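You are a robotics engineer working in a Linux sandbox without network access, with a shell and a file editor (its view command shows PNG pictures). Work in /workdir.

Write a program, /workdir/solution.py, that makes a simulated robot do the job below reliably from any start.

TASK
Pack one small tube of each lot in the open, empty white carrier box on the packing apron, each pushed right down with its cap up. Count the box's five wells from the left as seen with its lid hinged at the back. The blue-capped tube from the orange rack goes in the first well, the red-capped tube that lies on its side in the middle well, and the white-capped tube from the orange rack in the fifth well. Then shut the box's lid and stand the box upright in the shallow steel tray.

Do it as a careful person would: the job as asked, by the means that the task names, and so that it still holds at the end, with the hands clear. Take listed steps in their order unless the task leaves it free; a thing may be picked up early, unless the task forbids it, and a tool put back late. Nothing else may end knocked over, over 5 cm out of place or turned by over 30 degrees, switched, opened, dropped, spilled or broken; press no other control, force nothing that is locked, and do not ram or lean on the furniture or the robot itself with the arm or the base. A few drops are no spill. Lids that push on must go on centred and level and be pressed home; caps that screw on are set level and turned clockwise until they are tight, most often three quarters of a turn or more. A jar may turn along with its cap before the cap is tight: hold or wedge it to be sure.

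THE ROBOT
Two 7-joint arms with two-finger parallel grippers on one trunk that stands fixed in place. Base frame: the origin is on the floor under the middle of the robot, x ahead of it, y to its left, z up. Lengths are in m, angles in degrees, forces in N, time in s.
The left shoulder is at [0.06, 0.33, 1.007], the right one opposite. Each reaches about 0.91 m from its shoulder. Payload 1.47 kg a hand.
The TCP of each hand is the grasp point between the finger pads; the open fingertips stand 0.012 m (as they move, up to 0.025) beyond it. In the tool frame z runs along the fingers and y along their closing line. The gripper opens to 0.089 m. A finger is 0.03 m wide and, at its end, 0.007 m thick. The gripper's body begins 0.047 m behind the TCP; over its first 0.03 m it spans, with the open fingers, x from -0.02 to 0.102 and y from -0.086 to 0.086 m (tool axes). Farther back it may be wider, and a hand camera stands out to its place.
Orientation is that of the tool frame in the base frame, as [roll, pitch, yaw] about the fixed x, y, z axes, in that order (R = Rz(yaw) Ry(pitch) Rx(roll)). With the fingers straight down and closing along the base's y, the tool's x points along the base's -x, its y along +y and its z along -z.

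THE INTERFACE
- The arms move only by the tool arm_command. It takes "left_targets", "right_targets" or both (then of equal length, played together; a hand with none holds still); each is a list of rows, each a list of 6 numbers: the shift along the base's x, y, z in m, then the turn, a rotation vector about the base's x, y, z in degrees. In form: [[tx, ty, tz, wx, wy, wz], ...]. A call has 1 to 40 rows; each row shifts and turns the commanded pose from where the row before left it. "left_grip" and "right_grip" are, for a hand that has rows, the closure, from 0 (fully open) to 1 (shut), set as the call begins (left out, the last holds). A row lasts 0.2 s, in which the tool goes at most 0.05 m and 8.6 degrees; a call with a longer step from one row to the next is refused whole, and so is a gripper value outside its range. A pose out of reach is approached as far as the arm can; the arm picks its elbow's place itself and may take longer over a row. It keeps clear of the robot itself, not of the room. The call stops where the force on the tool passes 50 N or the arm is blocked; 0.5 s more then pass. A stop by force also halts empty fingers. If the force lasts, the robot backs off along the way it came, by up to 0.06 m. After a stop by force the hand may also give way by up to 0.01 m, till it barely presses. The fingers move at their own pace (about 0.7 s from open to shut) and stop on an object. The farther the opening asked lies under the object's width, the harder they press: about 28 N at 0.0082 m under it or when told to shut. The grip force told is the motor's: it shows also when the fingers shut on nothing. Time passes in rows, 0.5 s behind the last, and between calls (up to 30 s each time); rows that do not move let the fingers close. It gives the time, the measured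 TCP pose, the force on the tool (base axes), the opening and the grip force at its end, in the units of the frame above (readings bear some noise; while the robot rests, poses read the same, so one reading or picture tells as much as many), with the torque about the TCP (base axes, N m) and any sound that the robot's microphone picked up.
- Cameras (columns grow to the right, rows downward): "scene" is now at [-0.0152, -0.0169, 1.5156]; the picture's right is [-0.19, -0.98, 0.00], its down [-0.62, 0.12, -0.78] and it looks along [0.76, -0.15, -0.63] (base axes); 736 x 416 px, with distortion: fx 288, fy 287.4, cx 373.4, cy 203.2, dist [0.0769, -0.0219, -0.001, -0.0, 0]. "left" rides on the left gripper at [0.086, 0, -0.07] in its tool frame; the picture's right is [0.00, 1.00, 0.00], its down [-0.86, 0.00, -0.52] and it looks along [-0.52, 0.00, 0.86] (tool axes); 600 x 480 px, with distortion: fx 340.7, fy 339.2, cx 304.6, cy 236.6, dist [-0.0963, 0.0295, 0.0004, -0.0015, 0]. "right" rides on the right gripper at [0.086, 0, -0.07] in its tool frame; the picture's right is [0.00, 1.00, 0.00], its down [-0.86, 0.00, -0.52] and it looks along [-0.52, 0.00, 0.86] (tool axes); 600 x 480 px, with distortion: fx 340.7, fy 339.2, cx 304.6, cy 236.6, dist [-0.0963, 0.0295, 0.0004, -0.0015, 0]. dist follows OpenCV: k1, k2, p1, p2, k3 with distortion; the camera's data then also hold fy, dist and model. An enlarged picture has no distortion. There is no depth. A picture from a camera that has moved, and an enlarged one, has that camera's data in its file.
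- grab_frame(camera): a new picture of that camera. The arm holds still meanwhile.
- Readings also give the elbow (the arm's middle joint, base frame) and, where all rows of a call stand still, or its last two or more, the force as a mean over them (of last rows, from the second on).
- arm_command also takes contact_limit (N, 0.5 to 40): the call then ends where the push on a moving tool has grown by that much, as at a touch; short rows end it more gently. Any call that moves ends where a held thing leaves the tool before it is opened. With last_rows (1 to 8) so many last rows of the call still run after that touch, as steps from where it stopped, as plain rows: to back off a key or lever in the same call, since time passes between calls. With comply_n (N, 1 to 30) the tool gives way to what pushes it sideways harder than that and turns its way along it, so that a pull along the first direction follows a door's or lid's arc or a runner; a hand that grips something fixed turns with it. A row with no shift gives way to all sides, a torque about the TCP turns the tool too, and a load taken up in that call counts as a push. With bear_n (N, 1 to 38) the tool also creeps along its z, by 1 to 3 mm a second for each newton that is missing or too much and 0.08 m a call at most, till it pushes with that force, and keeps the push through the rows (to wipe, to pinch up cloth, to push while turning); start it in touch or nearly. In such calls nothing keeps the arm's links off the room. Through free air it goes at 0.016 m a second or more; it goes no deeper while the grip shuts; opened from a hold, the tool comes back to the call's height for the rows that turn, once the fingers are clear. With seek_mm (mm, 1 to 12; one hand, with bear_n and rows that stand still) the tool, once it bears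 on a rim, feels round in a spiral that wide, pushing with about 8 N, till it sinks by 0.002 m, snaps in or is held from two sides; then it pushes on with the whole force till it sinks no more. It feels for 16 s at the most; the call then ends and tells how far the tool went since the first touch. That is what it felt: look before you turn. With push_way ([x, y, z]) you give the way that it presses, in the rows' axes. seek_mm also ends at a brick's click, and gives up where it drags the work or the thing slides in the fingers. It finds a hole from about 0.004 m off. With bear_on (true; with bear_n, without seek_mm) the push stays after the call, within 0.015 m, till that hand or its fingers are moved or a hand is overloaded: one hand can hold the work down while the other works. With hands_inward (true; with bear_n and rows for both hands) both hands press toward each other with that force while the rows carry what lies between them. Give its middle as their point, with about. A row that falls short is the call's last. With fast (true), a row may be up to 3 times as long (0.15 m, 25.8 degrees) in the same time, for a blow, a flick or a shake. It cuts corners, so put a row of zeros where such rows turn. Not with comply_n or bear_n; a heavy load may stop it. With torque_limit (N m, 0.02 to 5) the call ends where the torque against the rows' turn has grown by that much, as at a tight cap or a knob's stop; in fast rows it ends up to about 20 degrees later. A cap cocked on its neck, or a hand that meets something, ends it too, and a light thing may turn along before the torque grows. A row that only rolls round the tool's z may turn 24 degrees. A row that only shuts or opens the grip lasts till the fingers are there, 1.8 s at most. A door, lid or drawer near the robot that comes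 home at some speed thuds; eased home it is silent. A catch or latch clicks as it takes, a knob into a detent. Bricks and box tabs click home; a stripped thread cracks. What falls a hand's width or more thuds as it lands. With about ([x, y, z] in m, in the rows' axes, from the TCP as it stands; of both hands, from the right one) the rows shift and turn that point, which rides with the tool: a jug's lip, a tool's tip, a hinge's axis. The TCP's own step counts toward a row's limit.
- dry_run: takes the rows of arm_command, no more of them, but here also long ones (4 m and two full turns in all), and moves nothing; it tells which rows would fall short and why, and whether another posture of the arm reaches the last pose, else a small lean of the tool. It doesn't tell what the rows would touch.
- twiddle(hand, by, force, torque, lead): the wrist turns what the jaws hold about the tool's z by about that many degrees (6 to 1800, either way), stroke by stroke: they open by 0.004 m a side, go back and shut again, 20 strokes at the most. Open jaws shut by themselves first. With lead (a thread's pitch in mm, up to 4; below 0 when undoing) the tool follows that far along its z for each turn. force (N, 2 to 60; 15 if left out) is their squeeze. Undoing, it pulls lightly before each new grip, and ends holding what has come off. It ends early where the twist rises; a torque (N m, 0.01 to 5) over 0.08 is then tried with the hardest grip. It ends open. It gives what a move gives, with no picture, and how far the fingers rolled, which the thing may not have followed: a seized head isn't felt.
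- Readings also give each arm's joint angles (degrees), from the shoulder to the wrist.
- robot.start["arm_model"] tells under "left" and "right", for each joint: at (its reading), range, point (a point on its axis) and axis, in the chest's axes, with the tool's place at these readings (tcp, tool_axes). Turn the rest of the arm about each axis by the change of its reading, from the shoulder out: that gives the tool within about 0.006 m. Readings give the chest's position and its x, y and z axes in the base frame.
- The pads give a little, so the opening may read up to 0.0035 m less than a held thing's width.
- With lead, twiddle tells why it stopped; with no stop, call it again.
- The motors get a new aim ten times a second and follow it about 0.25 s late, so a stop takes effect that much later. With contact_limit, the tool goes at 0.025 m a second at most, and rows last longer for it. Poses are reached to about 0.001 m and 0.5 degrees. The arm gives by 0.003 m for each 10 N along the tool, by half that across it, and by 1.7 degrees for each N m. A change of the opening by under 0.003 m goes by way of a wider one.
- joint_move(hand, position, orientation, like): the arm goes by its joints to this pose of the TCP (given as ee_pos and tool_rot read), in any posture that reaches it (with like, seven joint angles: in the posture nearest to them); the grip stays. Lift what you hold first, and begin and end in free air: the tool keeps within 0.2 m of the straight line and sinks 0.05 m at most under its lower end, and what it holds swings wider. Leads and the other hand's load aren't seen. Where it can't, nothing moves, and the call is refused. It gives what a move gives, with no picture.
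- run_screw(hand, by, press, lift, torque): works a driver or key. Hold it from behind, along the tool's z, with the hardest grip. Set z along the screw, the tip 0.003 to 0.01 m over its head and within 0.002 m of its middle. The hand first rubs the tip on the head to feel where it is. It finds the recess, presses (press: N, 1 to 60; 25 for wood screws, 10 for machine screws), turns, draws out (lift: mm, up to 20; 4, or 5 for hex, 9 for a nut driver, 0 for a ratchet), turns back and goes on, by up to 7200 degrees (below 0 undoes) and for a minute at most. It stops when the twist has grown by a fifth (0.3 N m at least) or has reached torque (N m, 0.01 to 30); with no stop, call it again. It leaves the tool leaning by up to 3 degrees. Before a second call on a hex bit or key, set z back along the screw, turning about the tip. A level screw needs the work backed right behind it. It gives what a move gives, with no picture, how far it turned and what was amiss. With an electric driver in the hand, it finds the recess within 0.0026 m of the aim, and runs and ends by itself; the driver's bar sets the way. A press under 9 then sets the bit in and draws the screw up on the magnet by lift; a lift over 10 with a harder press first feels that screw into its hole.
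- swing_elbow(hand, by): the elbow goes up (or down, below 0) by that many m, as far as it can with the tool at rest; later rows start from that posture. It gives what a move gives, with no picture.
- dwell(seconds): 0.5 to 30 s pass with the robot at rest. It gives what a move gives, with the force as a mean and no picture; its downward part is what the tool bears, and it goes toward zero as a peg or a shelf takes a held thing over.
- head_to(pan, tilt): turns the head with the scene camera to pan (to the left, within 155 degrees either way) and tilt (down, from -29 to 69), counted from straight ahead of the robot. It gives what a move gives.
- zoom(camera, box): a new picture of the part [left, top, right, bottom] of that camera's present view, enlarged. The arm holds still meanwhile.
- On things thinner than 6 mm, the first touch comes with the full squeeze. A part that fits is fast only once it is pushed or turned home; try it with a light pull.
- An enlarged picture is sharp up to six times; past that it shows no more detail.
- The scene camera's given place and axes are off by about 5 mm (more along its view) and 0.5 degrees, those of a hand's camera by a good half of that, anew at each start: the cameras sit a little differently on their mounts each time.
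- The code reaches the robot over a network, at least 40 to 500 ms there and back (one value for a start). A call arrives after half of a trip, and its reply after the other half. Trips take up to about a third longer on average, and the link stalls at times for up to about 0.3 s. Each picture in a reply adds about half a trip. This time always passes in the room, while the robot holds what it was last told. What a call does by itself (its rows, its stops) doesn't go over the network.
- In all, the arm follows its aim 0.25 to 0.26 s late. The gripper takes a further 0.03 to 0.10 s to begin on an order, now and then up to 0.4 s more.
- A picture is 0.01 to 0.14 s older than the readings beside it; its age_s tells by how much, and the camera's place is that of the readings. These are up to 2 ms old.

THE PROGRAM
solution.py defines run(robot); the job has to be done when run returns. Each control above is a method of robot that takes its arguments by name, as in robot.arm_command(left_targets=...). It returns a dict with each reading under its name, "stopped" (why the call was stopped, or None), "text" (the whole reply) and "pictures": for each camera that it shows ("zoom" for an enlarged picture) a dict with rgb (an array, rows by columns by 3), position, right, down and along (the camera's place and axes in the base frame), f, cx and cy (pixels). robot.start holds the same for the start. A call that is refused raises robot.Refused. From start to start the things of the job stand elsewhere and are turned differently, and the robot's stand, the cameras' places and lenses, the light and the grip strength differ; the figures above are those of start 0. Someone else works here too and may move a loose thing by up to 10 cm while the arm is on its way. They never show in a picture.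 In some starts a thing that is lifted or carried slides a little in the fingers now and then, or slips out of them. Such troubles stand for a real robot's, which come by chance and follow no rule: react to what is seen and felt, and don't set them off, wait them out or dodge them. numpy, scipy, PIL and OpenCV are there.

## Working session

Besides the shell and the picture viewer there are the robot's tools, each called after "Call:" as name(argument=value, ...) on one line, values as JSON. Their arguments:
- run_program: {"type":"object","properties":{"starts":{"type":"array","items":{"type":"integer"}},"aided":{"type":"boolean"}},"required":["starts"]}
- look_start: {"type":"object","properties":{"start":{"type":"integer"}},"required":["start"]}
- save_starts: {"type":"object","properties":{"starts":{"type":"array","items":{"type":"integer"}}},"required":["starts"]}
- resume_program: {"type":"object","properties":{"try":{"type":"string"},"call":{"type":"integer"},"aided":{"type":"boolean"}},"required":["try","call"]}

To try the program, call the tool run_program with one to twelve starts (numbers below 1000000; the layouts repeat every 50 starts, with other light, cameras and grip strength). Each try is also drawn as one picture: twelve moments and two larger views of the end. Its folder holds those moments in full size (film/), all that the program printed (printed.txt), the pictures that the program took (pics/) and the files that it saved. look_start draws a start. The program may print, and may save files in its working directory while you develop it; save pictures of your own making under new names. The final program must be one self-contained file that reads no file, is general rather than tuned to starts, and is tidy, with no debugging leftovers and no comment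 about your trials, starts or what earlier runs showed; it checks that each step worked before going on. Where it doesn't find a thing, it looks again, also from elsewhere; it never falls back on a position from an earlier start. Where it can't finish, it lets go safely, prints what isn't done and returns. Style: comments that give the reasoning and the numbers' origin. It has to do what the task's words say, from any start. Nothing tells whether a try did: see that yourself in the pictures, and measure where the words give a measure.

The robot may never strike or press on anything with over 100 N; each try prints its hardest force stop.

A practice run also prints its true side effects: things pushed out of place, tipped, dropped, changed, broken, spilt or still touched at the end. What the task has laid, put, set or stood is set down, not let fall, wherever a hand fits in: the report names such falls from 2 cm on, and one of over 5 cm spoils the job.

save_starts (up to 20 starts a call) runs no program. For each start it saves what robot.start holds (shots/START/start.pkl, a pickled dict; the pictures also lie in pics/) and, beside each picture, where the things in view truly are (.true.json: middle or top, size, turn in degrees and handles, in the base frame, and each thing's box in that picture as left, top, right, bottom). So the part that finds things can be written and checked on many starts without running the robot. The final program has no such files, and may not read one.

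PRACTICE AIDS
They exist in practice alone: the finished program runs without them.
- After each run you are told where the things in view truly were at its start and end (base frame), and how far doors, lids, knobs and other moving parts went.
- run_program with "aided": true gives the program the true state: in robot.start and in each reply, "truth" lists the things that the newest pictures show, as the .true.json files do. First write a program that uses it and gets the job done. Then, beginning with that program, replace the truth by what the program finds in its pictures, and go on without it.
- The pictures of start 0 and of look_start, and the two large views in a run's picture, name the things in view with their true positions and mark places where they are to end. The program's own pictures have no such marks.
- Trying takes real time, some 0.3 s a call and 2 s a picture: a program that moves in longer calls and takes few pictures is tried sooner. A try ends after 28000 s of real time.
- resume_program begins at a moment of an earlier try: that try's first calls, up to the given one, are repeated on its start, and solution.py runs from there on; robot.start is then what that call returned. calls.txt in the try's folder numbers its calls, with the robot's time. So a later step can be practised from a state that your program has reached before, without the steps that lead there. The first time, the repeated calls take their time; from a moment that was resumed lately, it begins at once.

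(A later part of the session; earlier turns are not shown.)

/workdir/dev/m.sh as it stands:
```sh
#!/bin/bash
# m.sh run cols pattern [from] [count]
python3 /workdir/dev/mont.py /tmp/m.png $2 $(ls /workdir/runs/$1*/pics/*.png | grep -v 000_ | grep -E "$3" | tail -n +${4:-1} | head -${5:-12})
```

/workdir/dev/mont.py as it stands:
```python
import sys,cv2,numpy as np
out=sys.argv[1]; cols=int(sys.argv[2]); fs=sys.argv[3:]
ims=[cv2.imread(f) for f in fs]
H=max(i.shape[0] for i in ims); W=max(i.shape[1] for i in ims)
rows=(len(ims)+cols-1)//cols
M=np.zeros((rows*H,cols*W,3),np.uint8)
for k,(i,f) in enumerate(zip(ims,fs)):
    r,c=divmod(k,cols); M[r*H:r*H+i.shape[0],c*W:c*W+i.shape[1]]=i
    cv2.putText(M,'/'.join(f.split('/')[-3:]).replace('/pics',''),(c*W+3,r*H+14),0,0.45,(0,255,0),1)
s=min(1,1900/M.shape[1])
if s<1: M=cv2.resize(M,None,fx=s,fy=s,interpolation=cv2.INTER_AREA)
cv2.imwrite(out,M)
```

View /tmp/m.png

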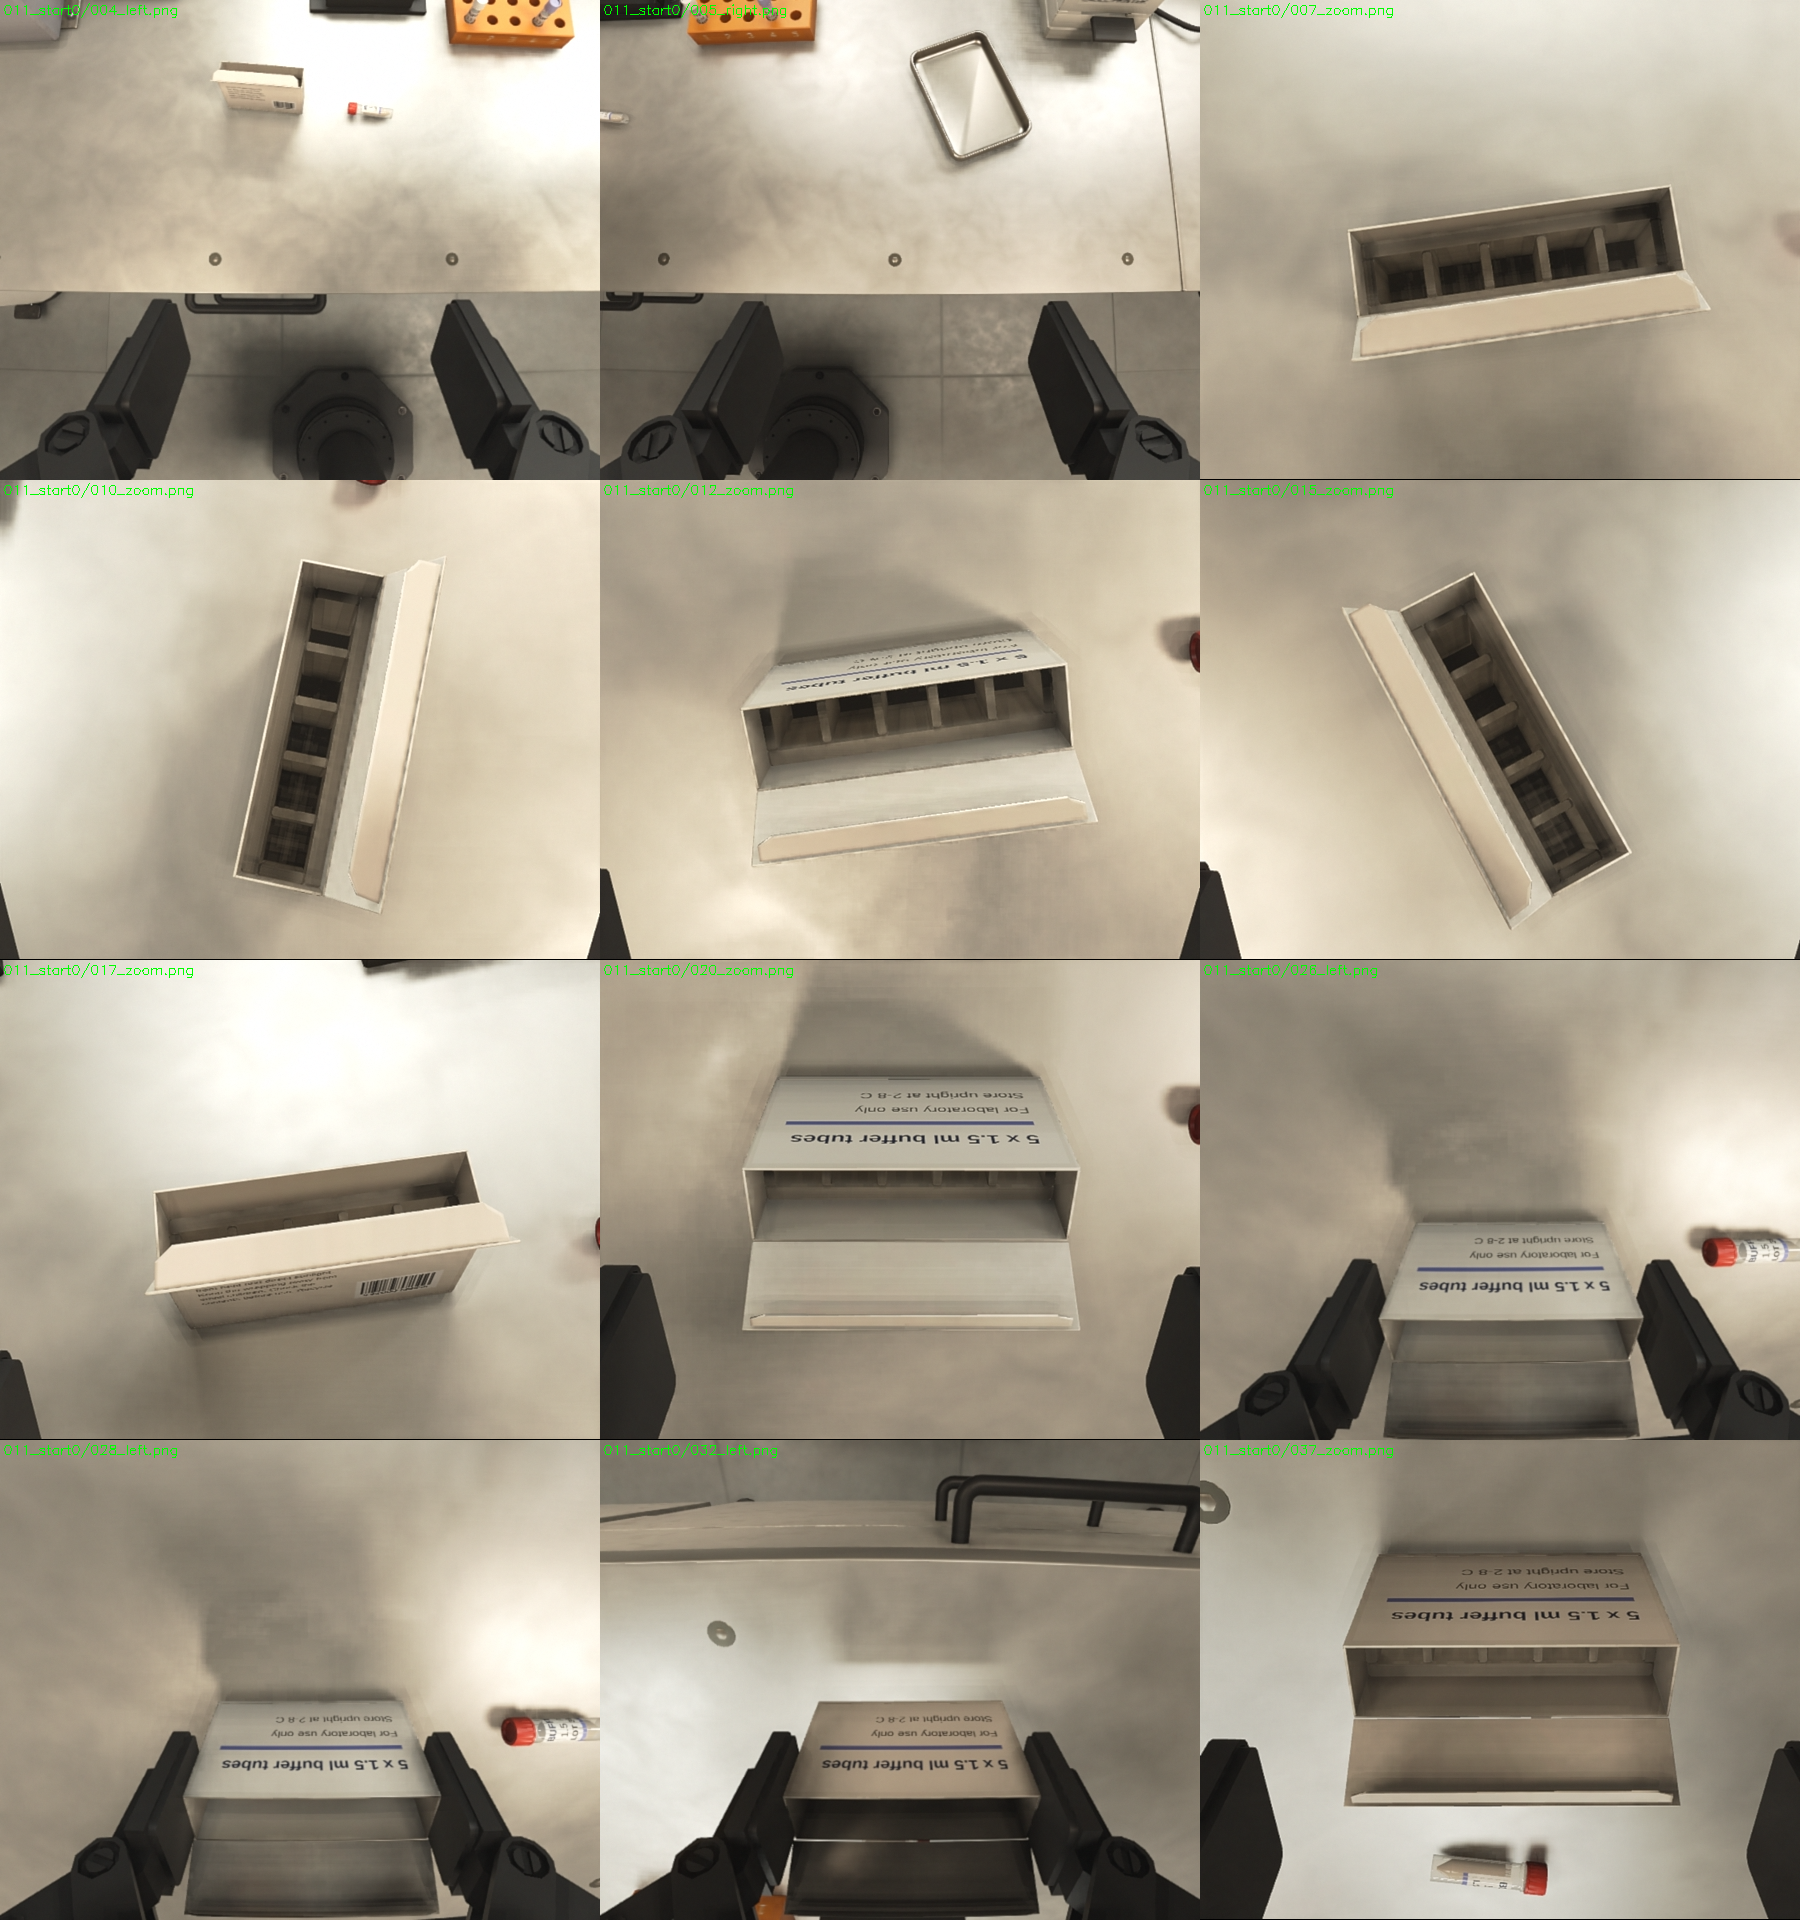

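```bash
cd /workdir && dev/m.sh 011 3 . 13 12 && python3 -c "
import pickle,numpy as np
L=pickle.load(open('runs/011_start0/log.pkl','rb'))
for l in L:
    print(l['tag'],l['hand'],l['rep']['time_s'],l['T'].get('small tube'))
"
```

```text
Traceback (most recent call last):
  File "<string>", line 5, in <module>
    print(l['tag'],l['hand'],l['rep']['time_s'],l['T'].get('small tube'))
                             ~~~~~~~~^^^^^^^^^^
KeyError: 'time_s'
```

View /tmp/m.png

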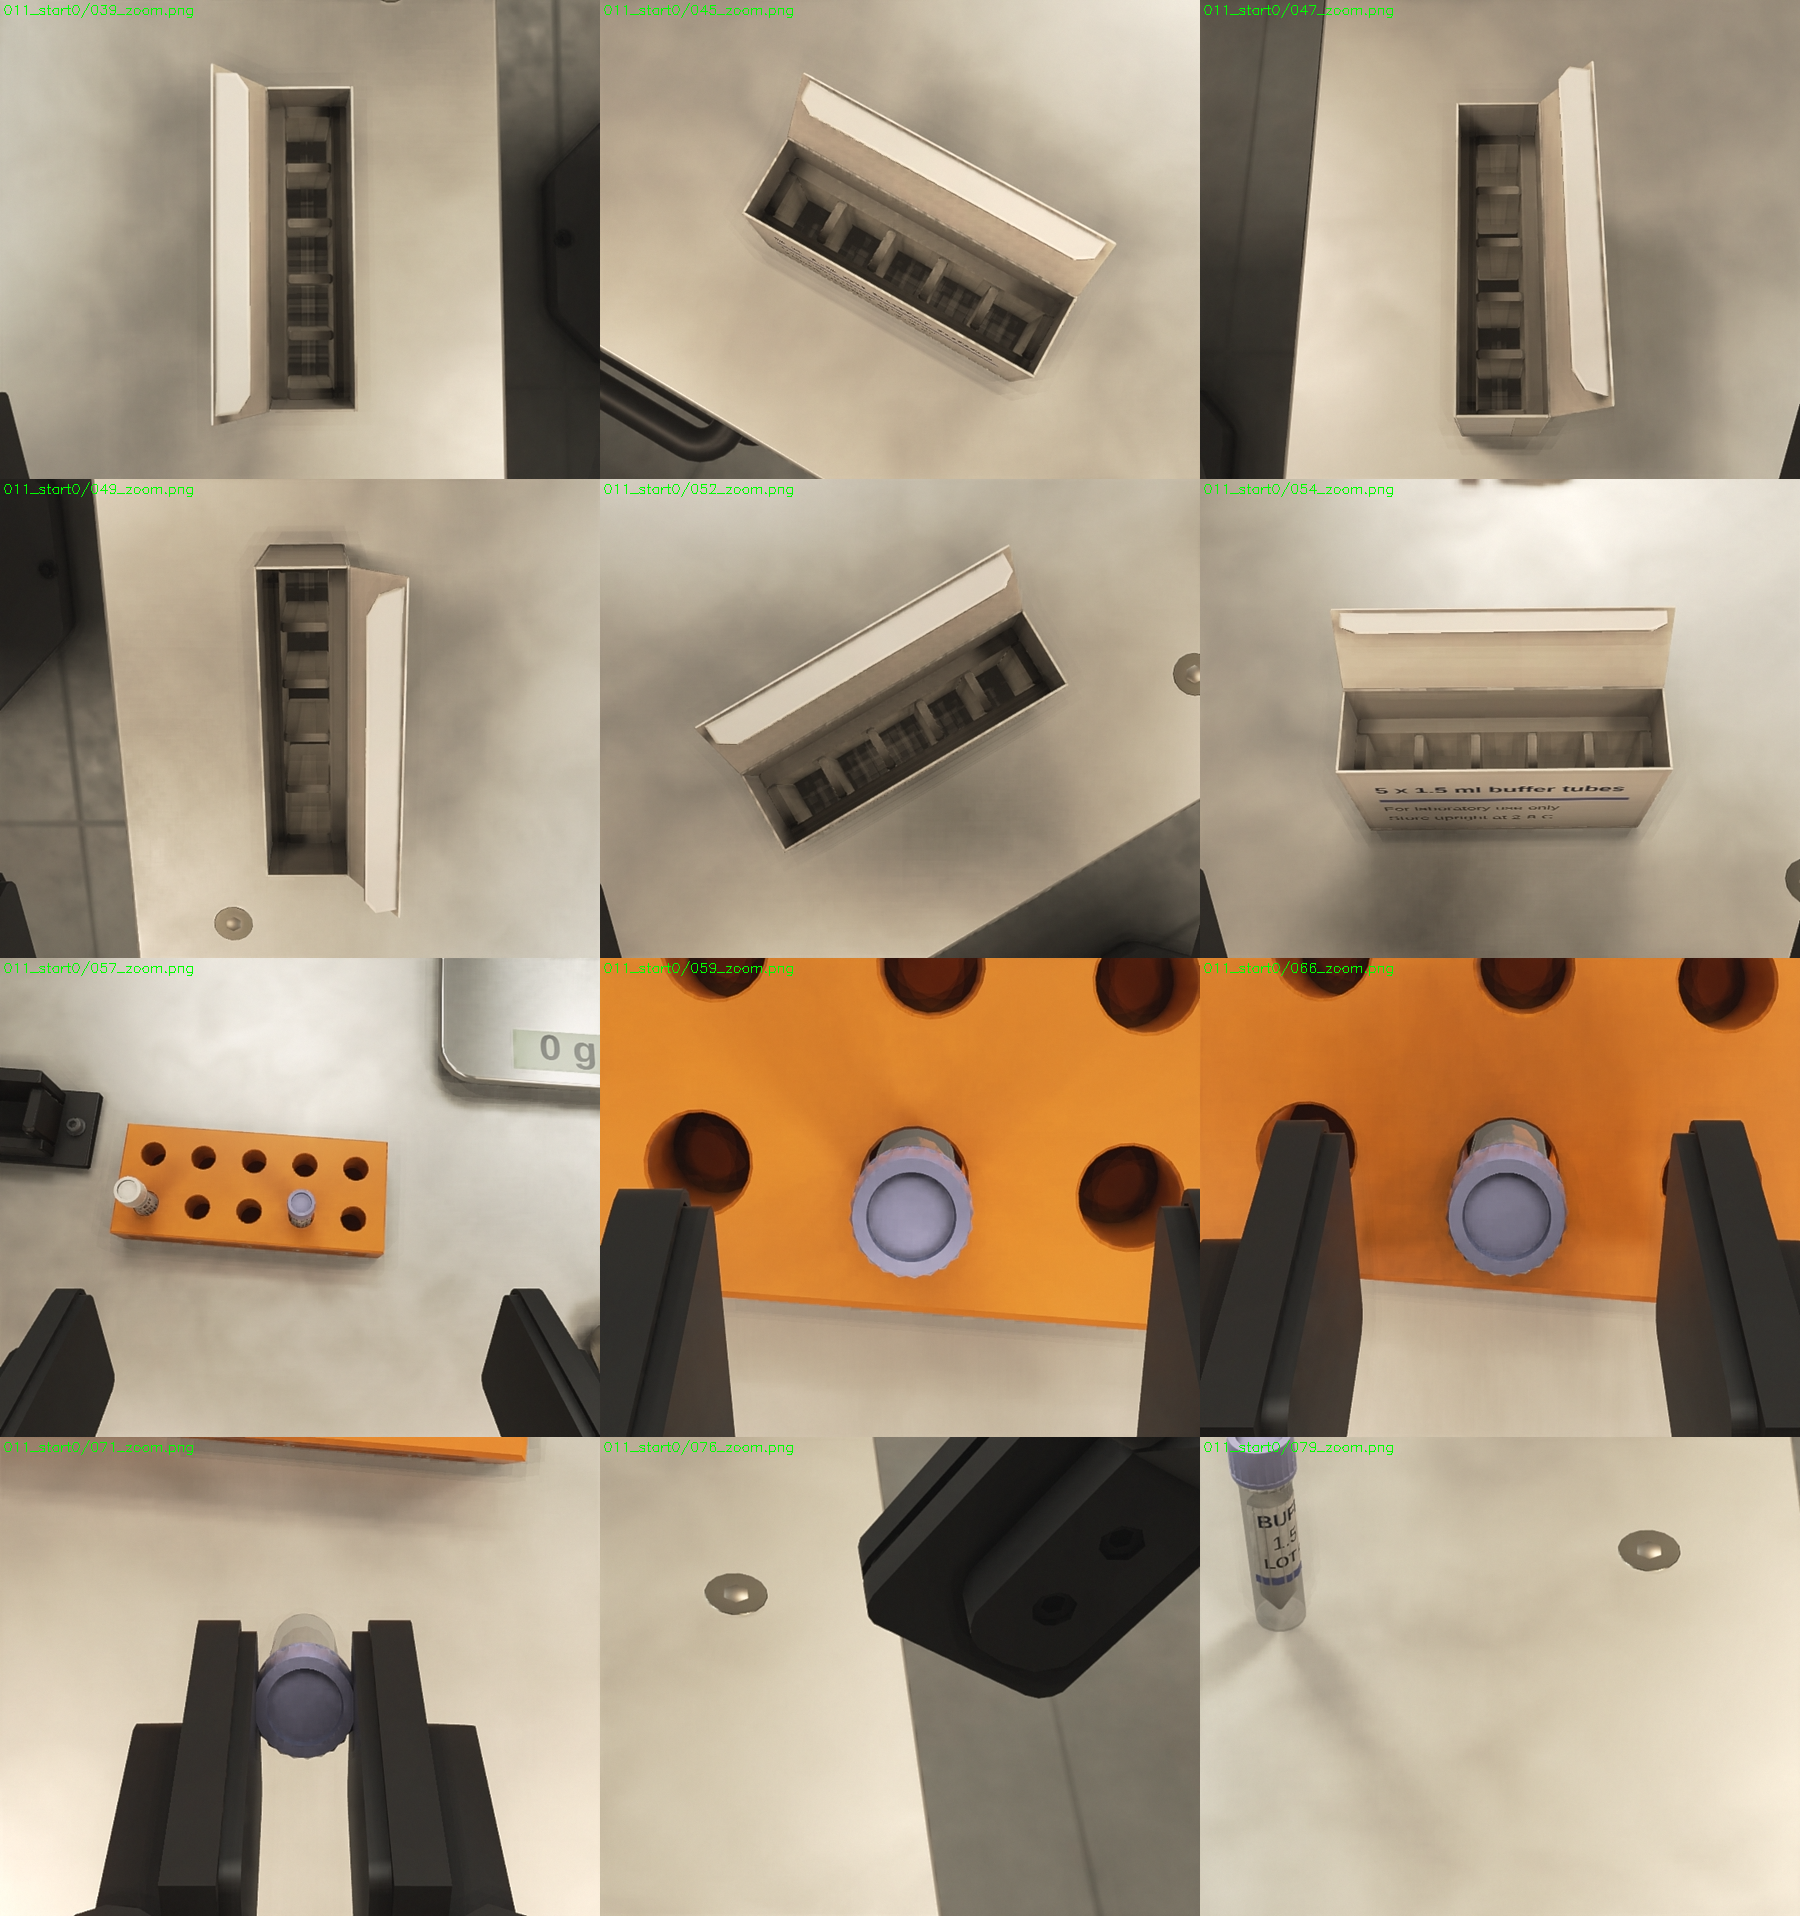

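```bash
cd /workdir && ls runs/011*/film && python3 -c "
import pickle,numpy as np
L=pickle.load(open('runs/011_start0/log.pkl','rb'))
print(L[0]['rep'].keys()); print(L[0]['cam']); print(L[2]['rep'].keys()); print(L[2]['cam'])
for l in L[17:]:
    t=l['T'].get('small tube'); b=l['T']['carrier box']
    print(l['tag'],l['hand'],t['centre'],t['tilt'],b['centre'],b['yaw'],[x['name'] for x in l['rep']['truth']])
"
```

```text
00_0s.png
01_14s.png
02_26s.png
03_41s.png
04_52s.png
05_67s.png
06_83s.png
07_96s.png
08_115s.png
09_130s.png
10_146s.png
11_159s.png
dict_keys(['stopped', 'taken', 'truth'])
{'position': array([0.525 , 0.1209, 1.1579]), 'right': array([-1.8e-03, -1.0e+00,  1.0e-04]), 'down': array([-0.993 ,  0.0017, -0.1182]), 'along': array([ 1.182e-01, -3.000e-04, -9.930e-01]), 'f': 340.7, 'cx': 304.6, 'cy': 236.6, 'fy': 339.2, 'dist': array([-0.0963,  0.0295,  0.0004, -0.0015,  0.    ]), 'model': 'radial', 'age_s': 0.084}
dict_keys(['stopped', '2.94 times; it has an f, cx and cy of its own', 'truth'])
{'position': array([0.6783, 0.1753, 1.1066]), 'right': array([-0.2425, -0.9702,  0.005 ]), 'down': array([-0.9591,  0.239 , -0.1519]), 'along': array([ 0.1462, -0.0416, -0.9884]), 'f': 1000.5, 'cx': 305.6, 'cy': 253.3, 'age_s': 0.081}
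cal_right right [0.807, -0.136, 0.846] 0 [0.572, 0.061, 0.845] -89.0 ['small tube', 'first well of the carrier box in dial pocket 4', 'racked small tube', 'last well of the carrier box in dial pocket 4', 'red-capped old-lot tube', 'middle well of the carrier box in dial pocket 4', 'box lid', 'carrier box', 'steel tray', 'top drawer', 'tube rack']
rack right [0.807, -0.136, 0.846] 0 [0.572, 0.061, 0.845] -89.0 ['small tube', 'first well of the carrier box in dial pocket 4', 'racked small tube', 'last well of the carrier box in dial pocket 4', 'red-capped old-lot tube', 'middle well of the carrier box in dial pocket 4', 'box lid', 'carrier box', 'steel tray', 'tube rack', 'check scale', 'marker pen', 'box lid', 'carrier box', 'printer lid', 'label printer']
cap_hover right [0.807, -0.136, 0.846] 0 [0.572, 0.061, 0.845] -89.0 ['small tube', 'first well of the carrier box in dial pocket 4', 'racked small tube', 'last well of the carrier box in dial pocket 4', 'red-capped old-lot tube', 'middle well of the carrier box in dial pocket 4', 'box lid', 'carrier box', 'steel tray', 'tube rack', 'check scale', 'marker pen', 'box lid', 'carrier box', 'label printer', 'printer lid']
cap_pregrip right [0.807, -0.136, 0.846] 0 [0.572, 0.061, 0.845] -89.0 ['small tube', 'first well of the carrier box in dial pocket 4', 'racked small tube', 'last well of the carrier box in dial pocket 4', 'red-capped old-lot tube', 'middle well of the carrier box in dial pocket 4', 'box lid', 'carrier box', 'steel tray', 'tube rack', 'check scale', 'marker pen', 'box lid', 'carrier box', 'label printer', 'printer lid']
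held_own right [0.756, -0.142, 0.874] 0 [0.572, 0.061, 0.845] -89.0 ['small tube', 'first well of the carrier box in dial pocket 4', 'racked small tube', 'last well of the carrier box in dial pocket 4', 'red-capped old-lot tube', 'middle well of the carrier box in dial pocket 4', 'box lid', 'carrier box', 'steel tray', 'tube rack', 'check scale', 'marker pen', 'box lid', 'carrier box', 'label printer', 'printer lid']
held_front left [0.622, -0.006, 0.843] 0 [0.358, 0.333, 0.011] 140.0 ['small tube', 'first well of the carrier box in dial pocket 4', 'racked small tube', 'red-capped old-lot tube', 'box lid', 'carrier box', 'steel tray', 'top drawer', 'tube rack', 'tube rack', 'hex key']
held_hover left [0.622, -0.006, 0.843] 0 [0.358, 0.333, 0.011] 140.0 ['small tube', 'first well of the carrier box in dial pocket 4', 'racked small tube', 'red-capped old-lot tube', 'box lid', 'carrier box', 'steel tray', 'top drawer', 'tube rack', 'tube rack', 'hex key']
held_hover_box left [0.622, -0.006, 0.843] 0 [0.358, 0.333, 0.011] 140.0 ['small tube', 'first well of the carrier box in dial pocket 4', 'racked small tube', 'red-capped old-lot tube', 'box lid', 'carrier box', 'steel tray', 'top drawer', 'tube rack', 'tube rack', 'hex key']
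held_hover_own right [0.622, -0.006, 0.843] 0 [0.358, 0.333, 0.011] 140.0 ['small tube', 'first well of the carrier box in dial pocket 4', 'racked small tube', 'red-capped old-lot tube', 'box lid', 'carrier box', 'steel tray', 'top drawer', 'tube rack', 'tube rack', 'hex key']
held_x left [0.622, -0.006, 0.843] 0 [0.358, 0.333, 0.011] 140.0 ['small tube', 'first well of the carrier box in dial pocket 4', 'racked small tube', 'red-capped old-lot tube', 'box lid', 'carrier box', 'steel tray', 'top drawer', 'tube rack', 'tube rack', 'hex key']
inserted left [0.622, -0.006, 0.843] 0 [0.358, 0.333, 0.011] 140.0 ['small tube', 'first well of the carrier box in dial pocket 4', 'racked small tube', 'red-capped old-lot tube', 'box lid', 'carrier box', 'steel tray', 'top drawer', 'tube rack', 'tube rack', 'hex key']
seated left [0.622, -0.006, 0.843] 0 [0.358, 0.333, 0.011] 140.0 ['small tube', 'first well of the carrier box in dial pocket 4', 'racked small tube', 'last well of the carrier box in dial pocket 4', 'red-capped old-lot tube', 'middle well of the carrier box in dial pocket 4', 'box lid', 'carrier box', 'steel tray', 'top drawer', 'print button', 'tube rack', 'label printer']
pressed left [0.622, -0.006, 0.843] 0 [0.358, 0.333, 0.011] 140.0 ['small tube', 'first well of the carrier box in dial pocket 4', 'racked small tube', 'last well of the carrier box in dial pocket 4', 'red-capped old-lot tube', 'middle well of the carrier box in dial pocket 4', 'box lid', 'carrier box', 'steel tray', 'top drawer', 'tube rack', 'print button', 'label printer']
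seated left [0.622, -0.006, 0.843] 0 [0.358, 0.333, 0.011] 140.0 ['small tube', 'first well of the carrier box in dial pocket 4', 'racked small tube', 'last well of the carrier box in dial pocket 4', 'red-capped old-lot tube', 'middle well of the carrier box in dial pocket 4', 'box lid', 'carrier box', 'steel tray', 'top drawer', 'print button', 'tube rack', 'label printer']
lying left [0.622, -0.006, 0.843] 0 [0.358, 0.333, 0.011] 140.0 ['small tube', 'first well of the carrier box in dial pocket 4', 'racked small tube', 'last well of the carrier box in dial pocket 4', 'red-capped old-lot tube', 'middle well of the carrier box in dial pocket 4', 'box lid', 'carrier box', 'steel tray', 'top drawer', 'tube rack', 'hex key', 'box lid', 'carrier box', 'print button', 'lower drawer']
lying_hover left [0.622, -0.006, 0.843] 0 [0.358, 0.333, 0.011] 140.0 ['small tube', 'first well of the carrier box in dial pocket 4', 'racked small tube', 'last well of the carrier box in dial pocket 4', 'red-capped old-lot tube', 'middle well of the carrier box in dial pocket 4', 'box lid', 'carrier box', 'steel tray', 'top drawer', 'tube rack', 'hex key', 'box lid', 'carrier box', 'print button', 'lower drawer']
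```

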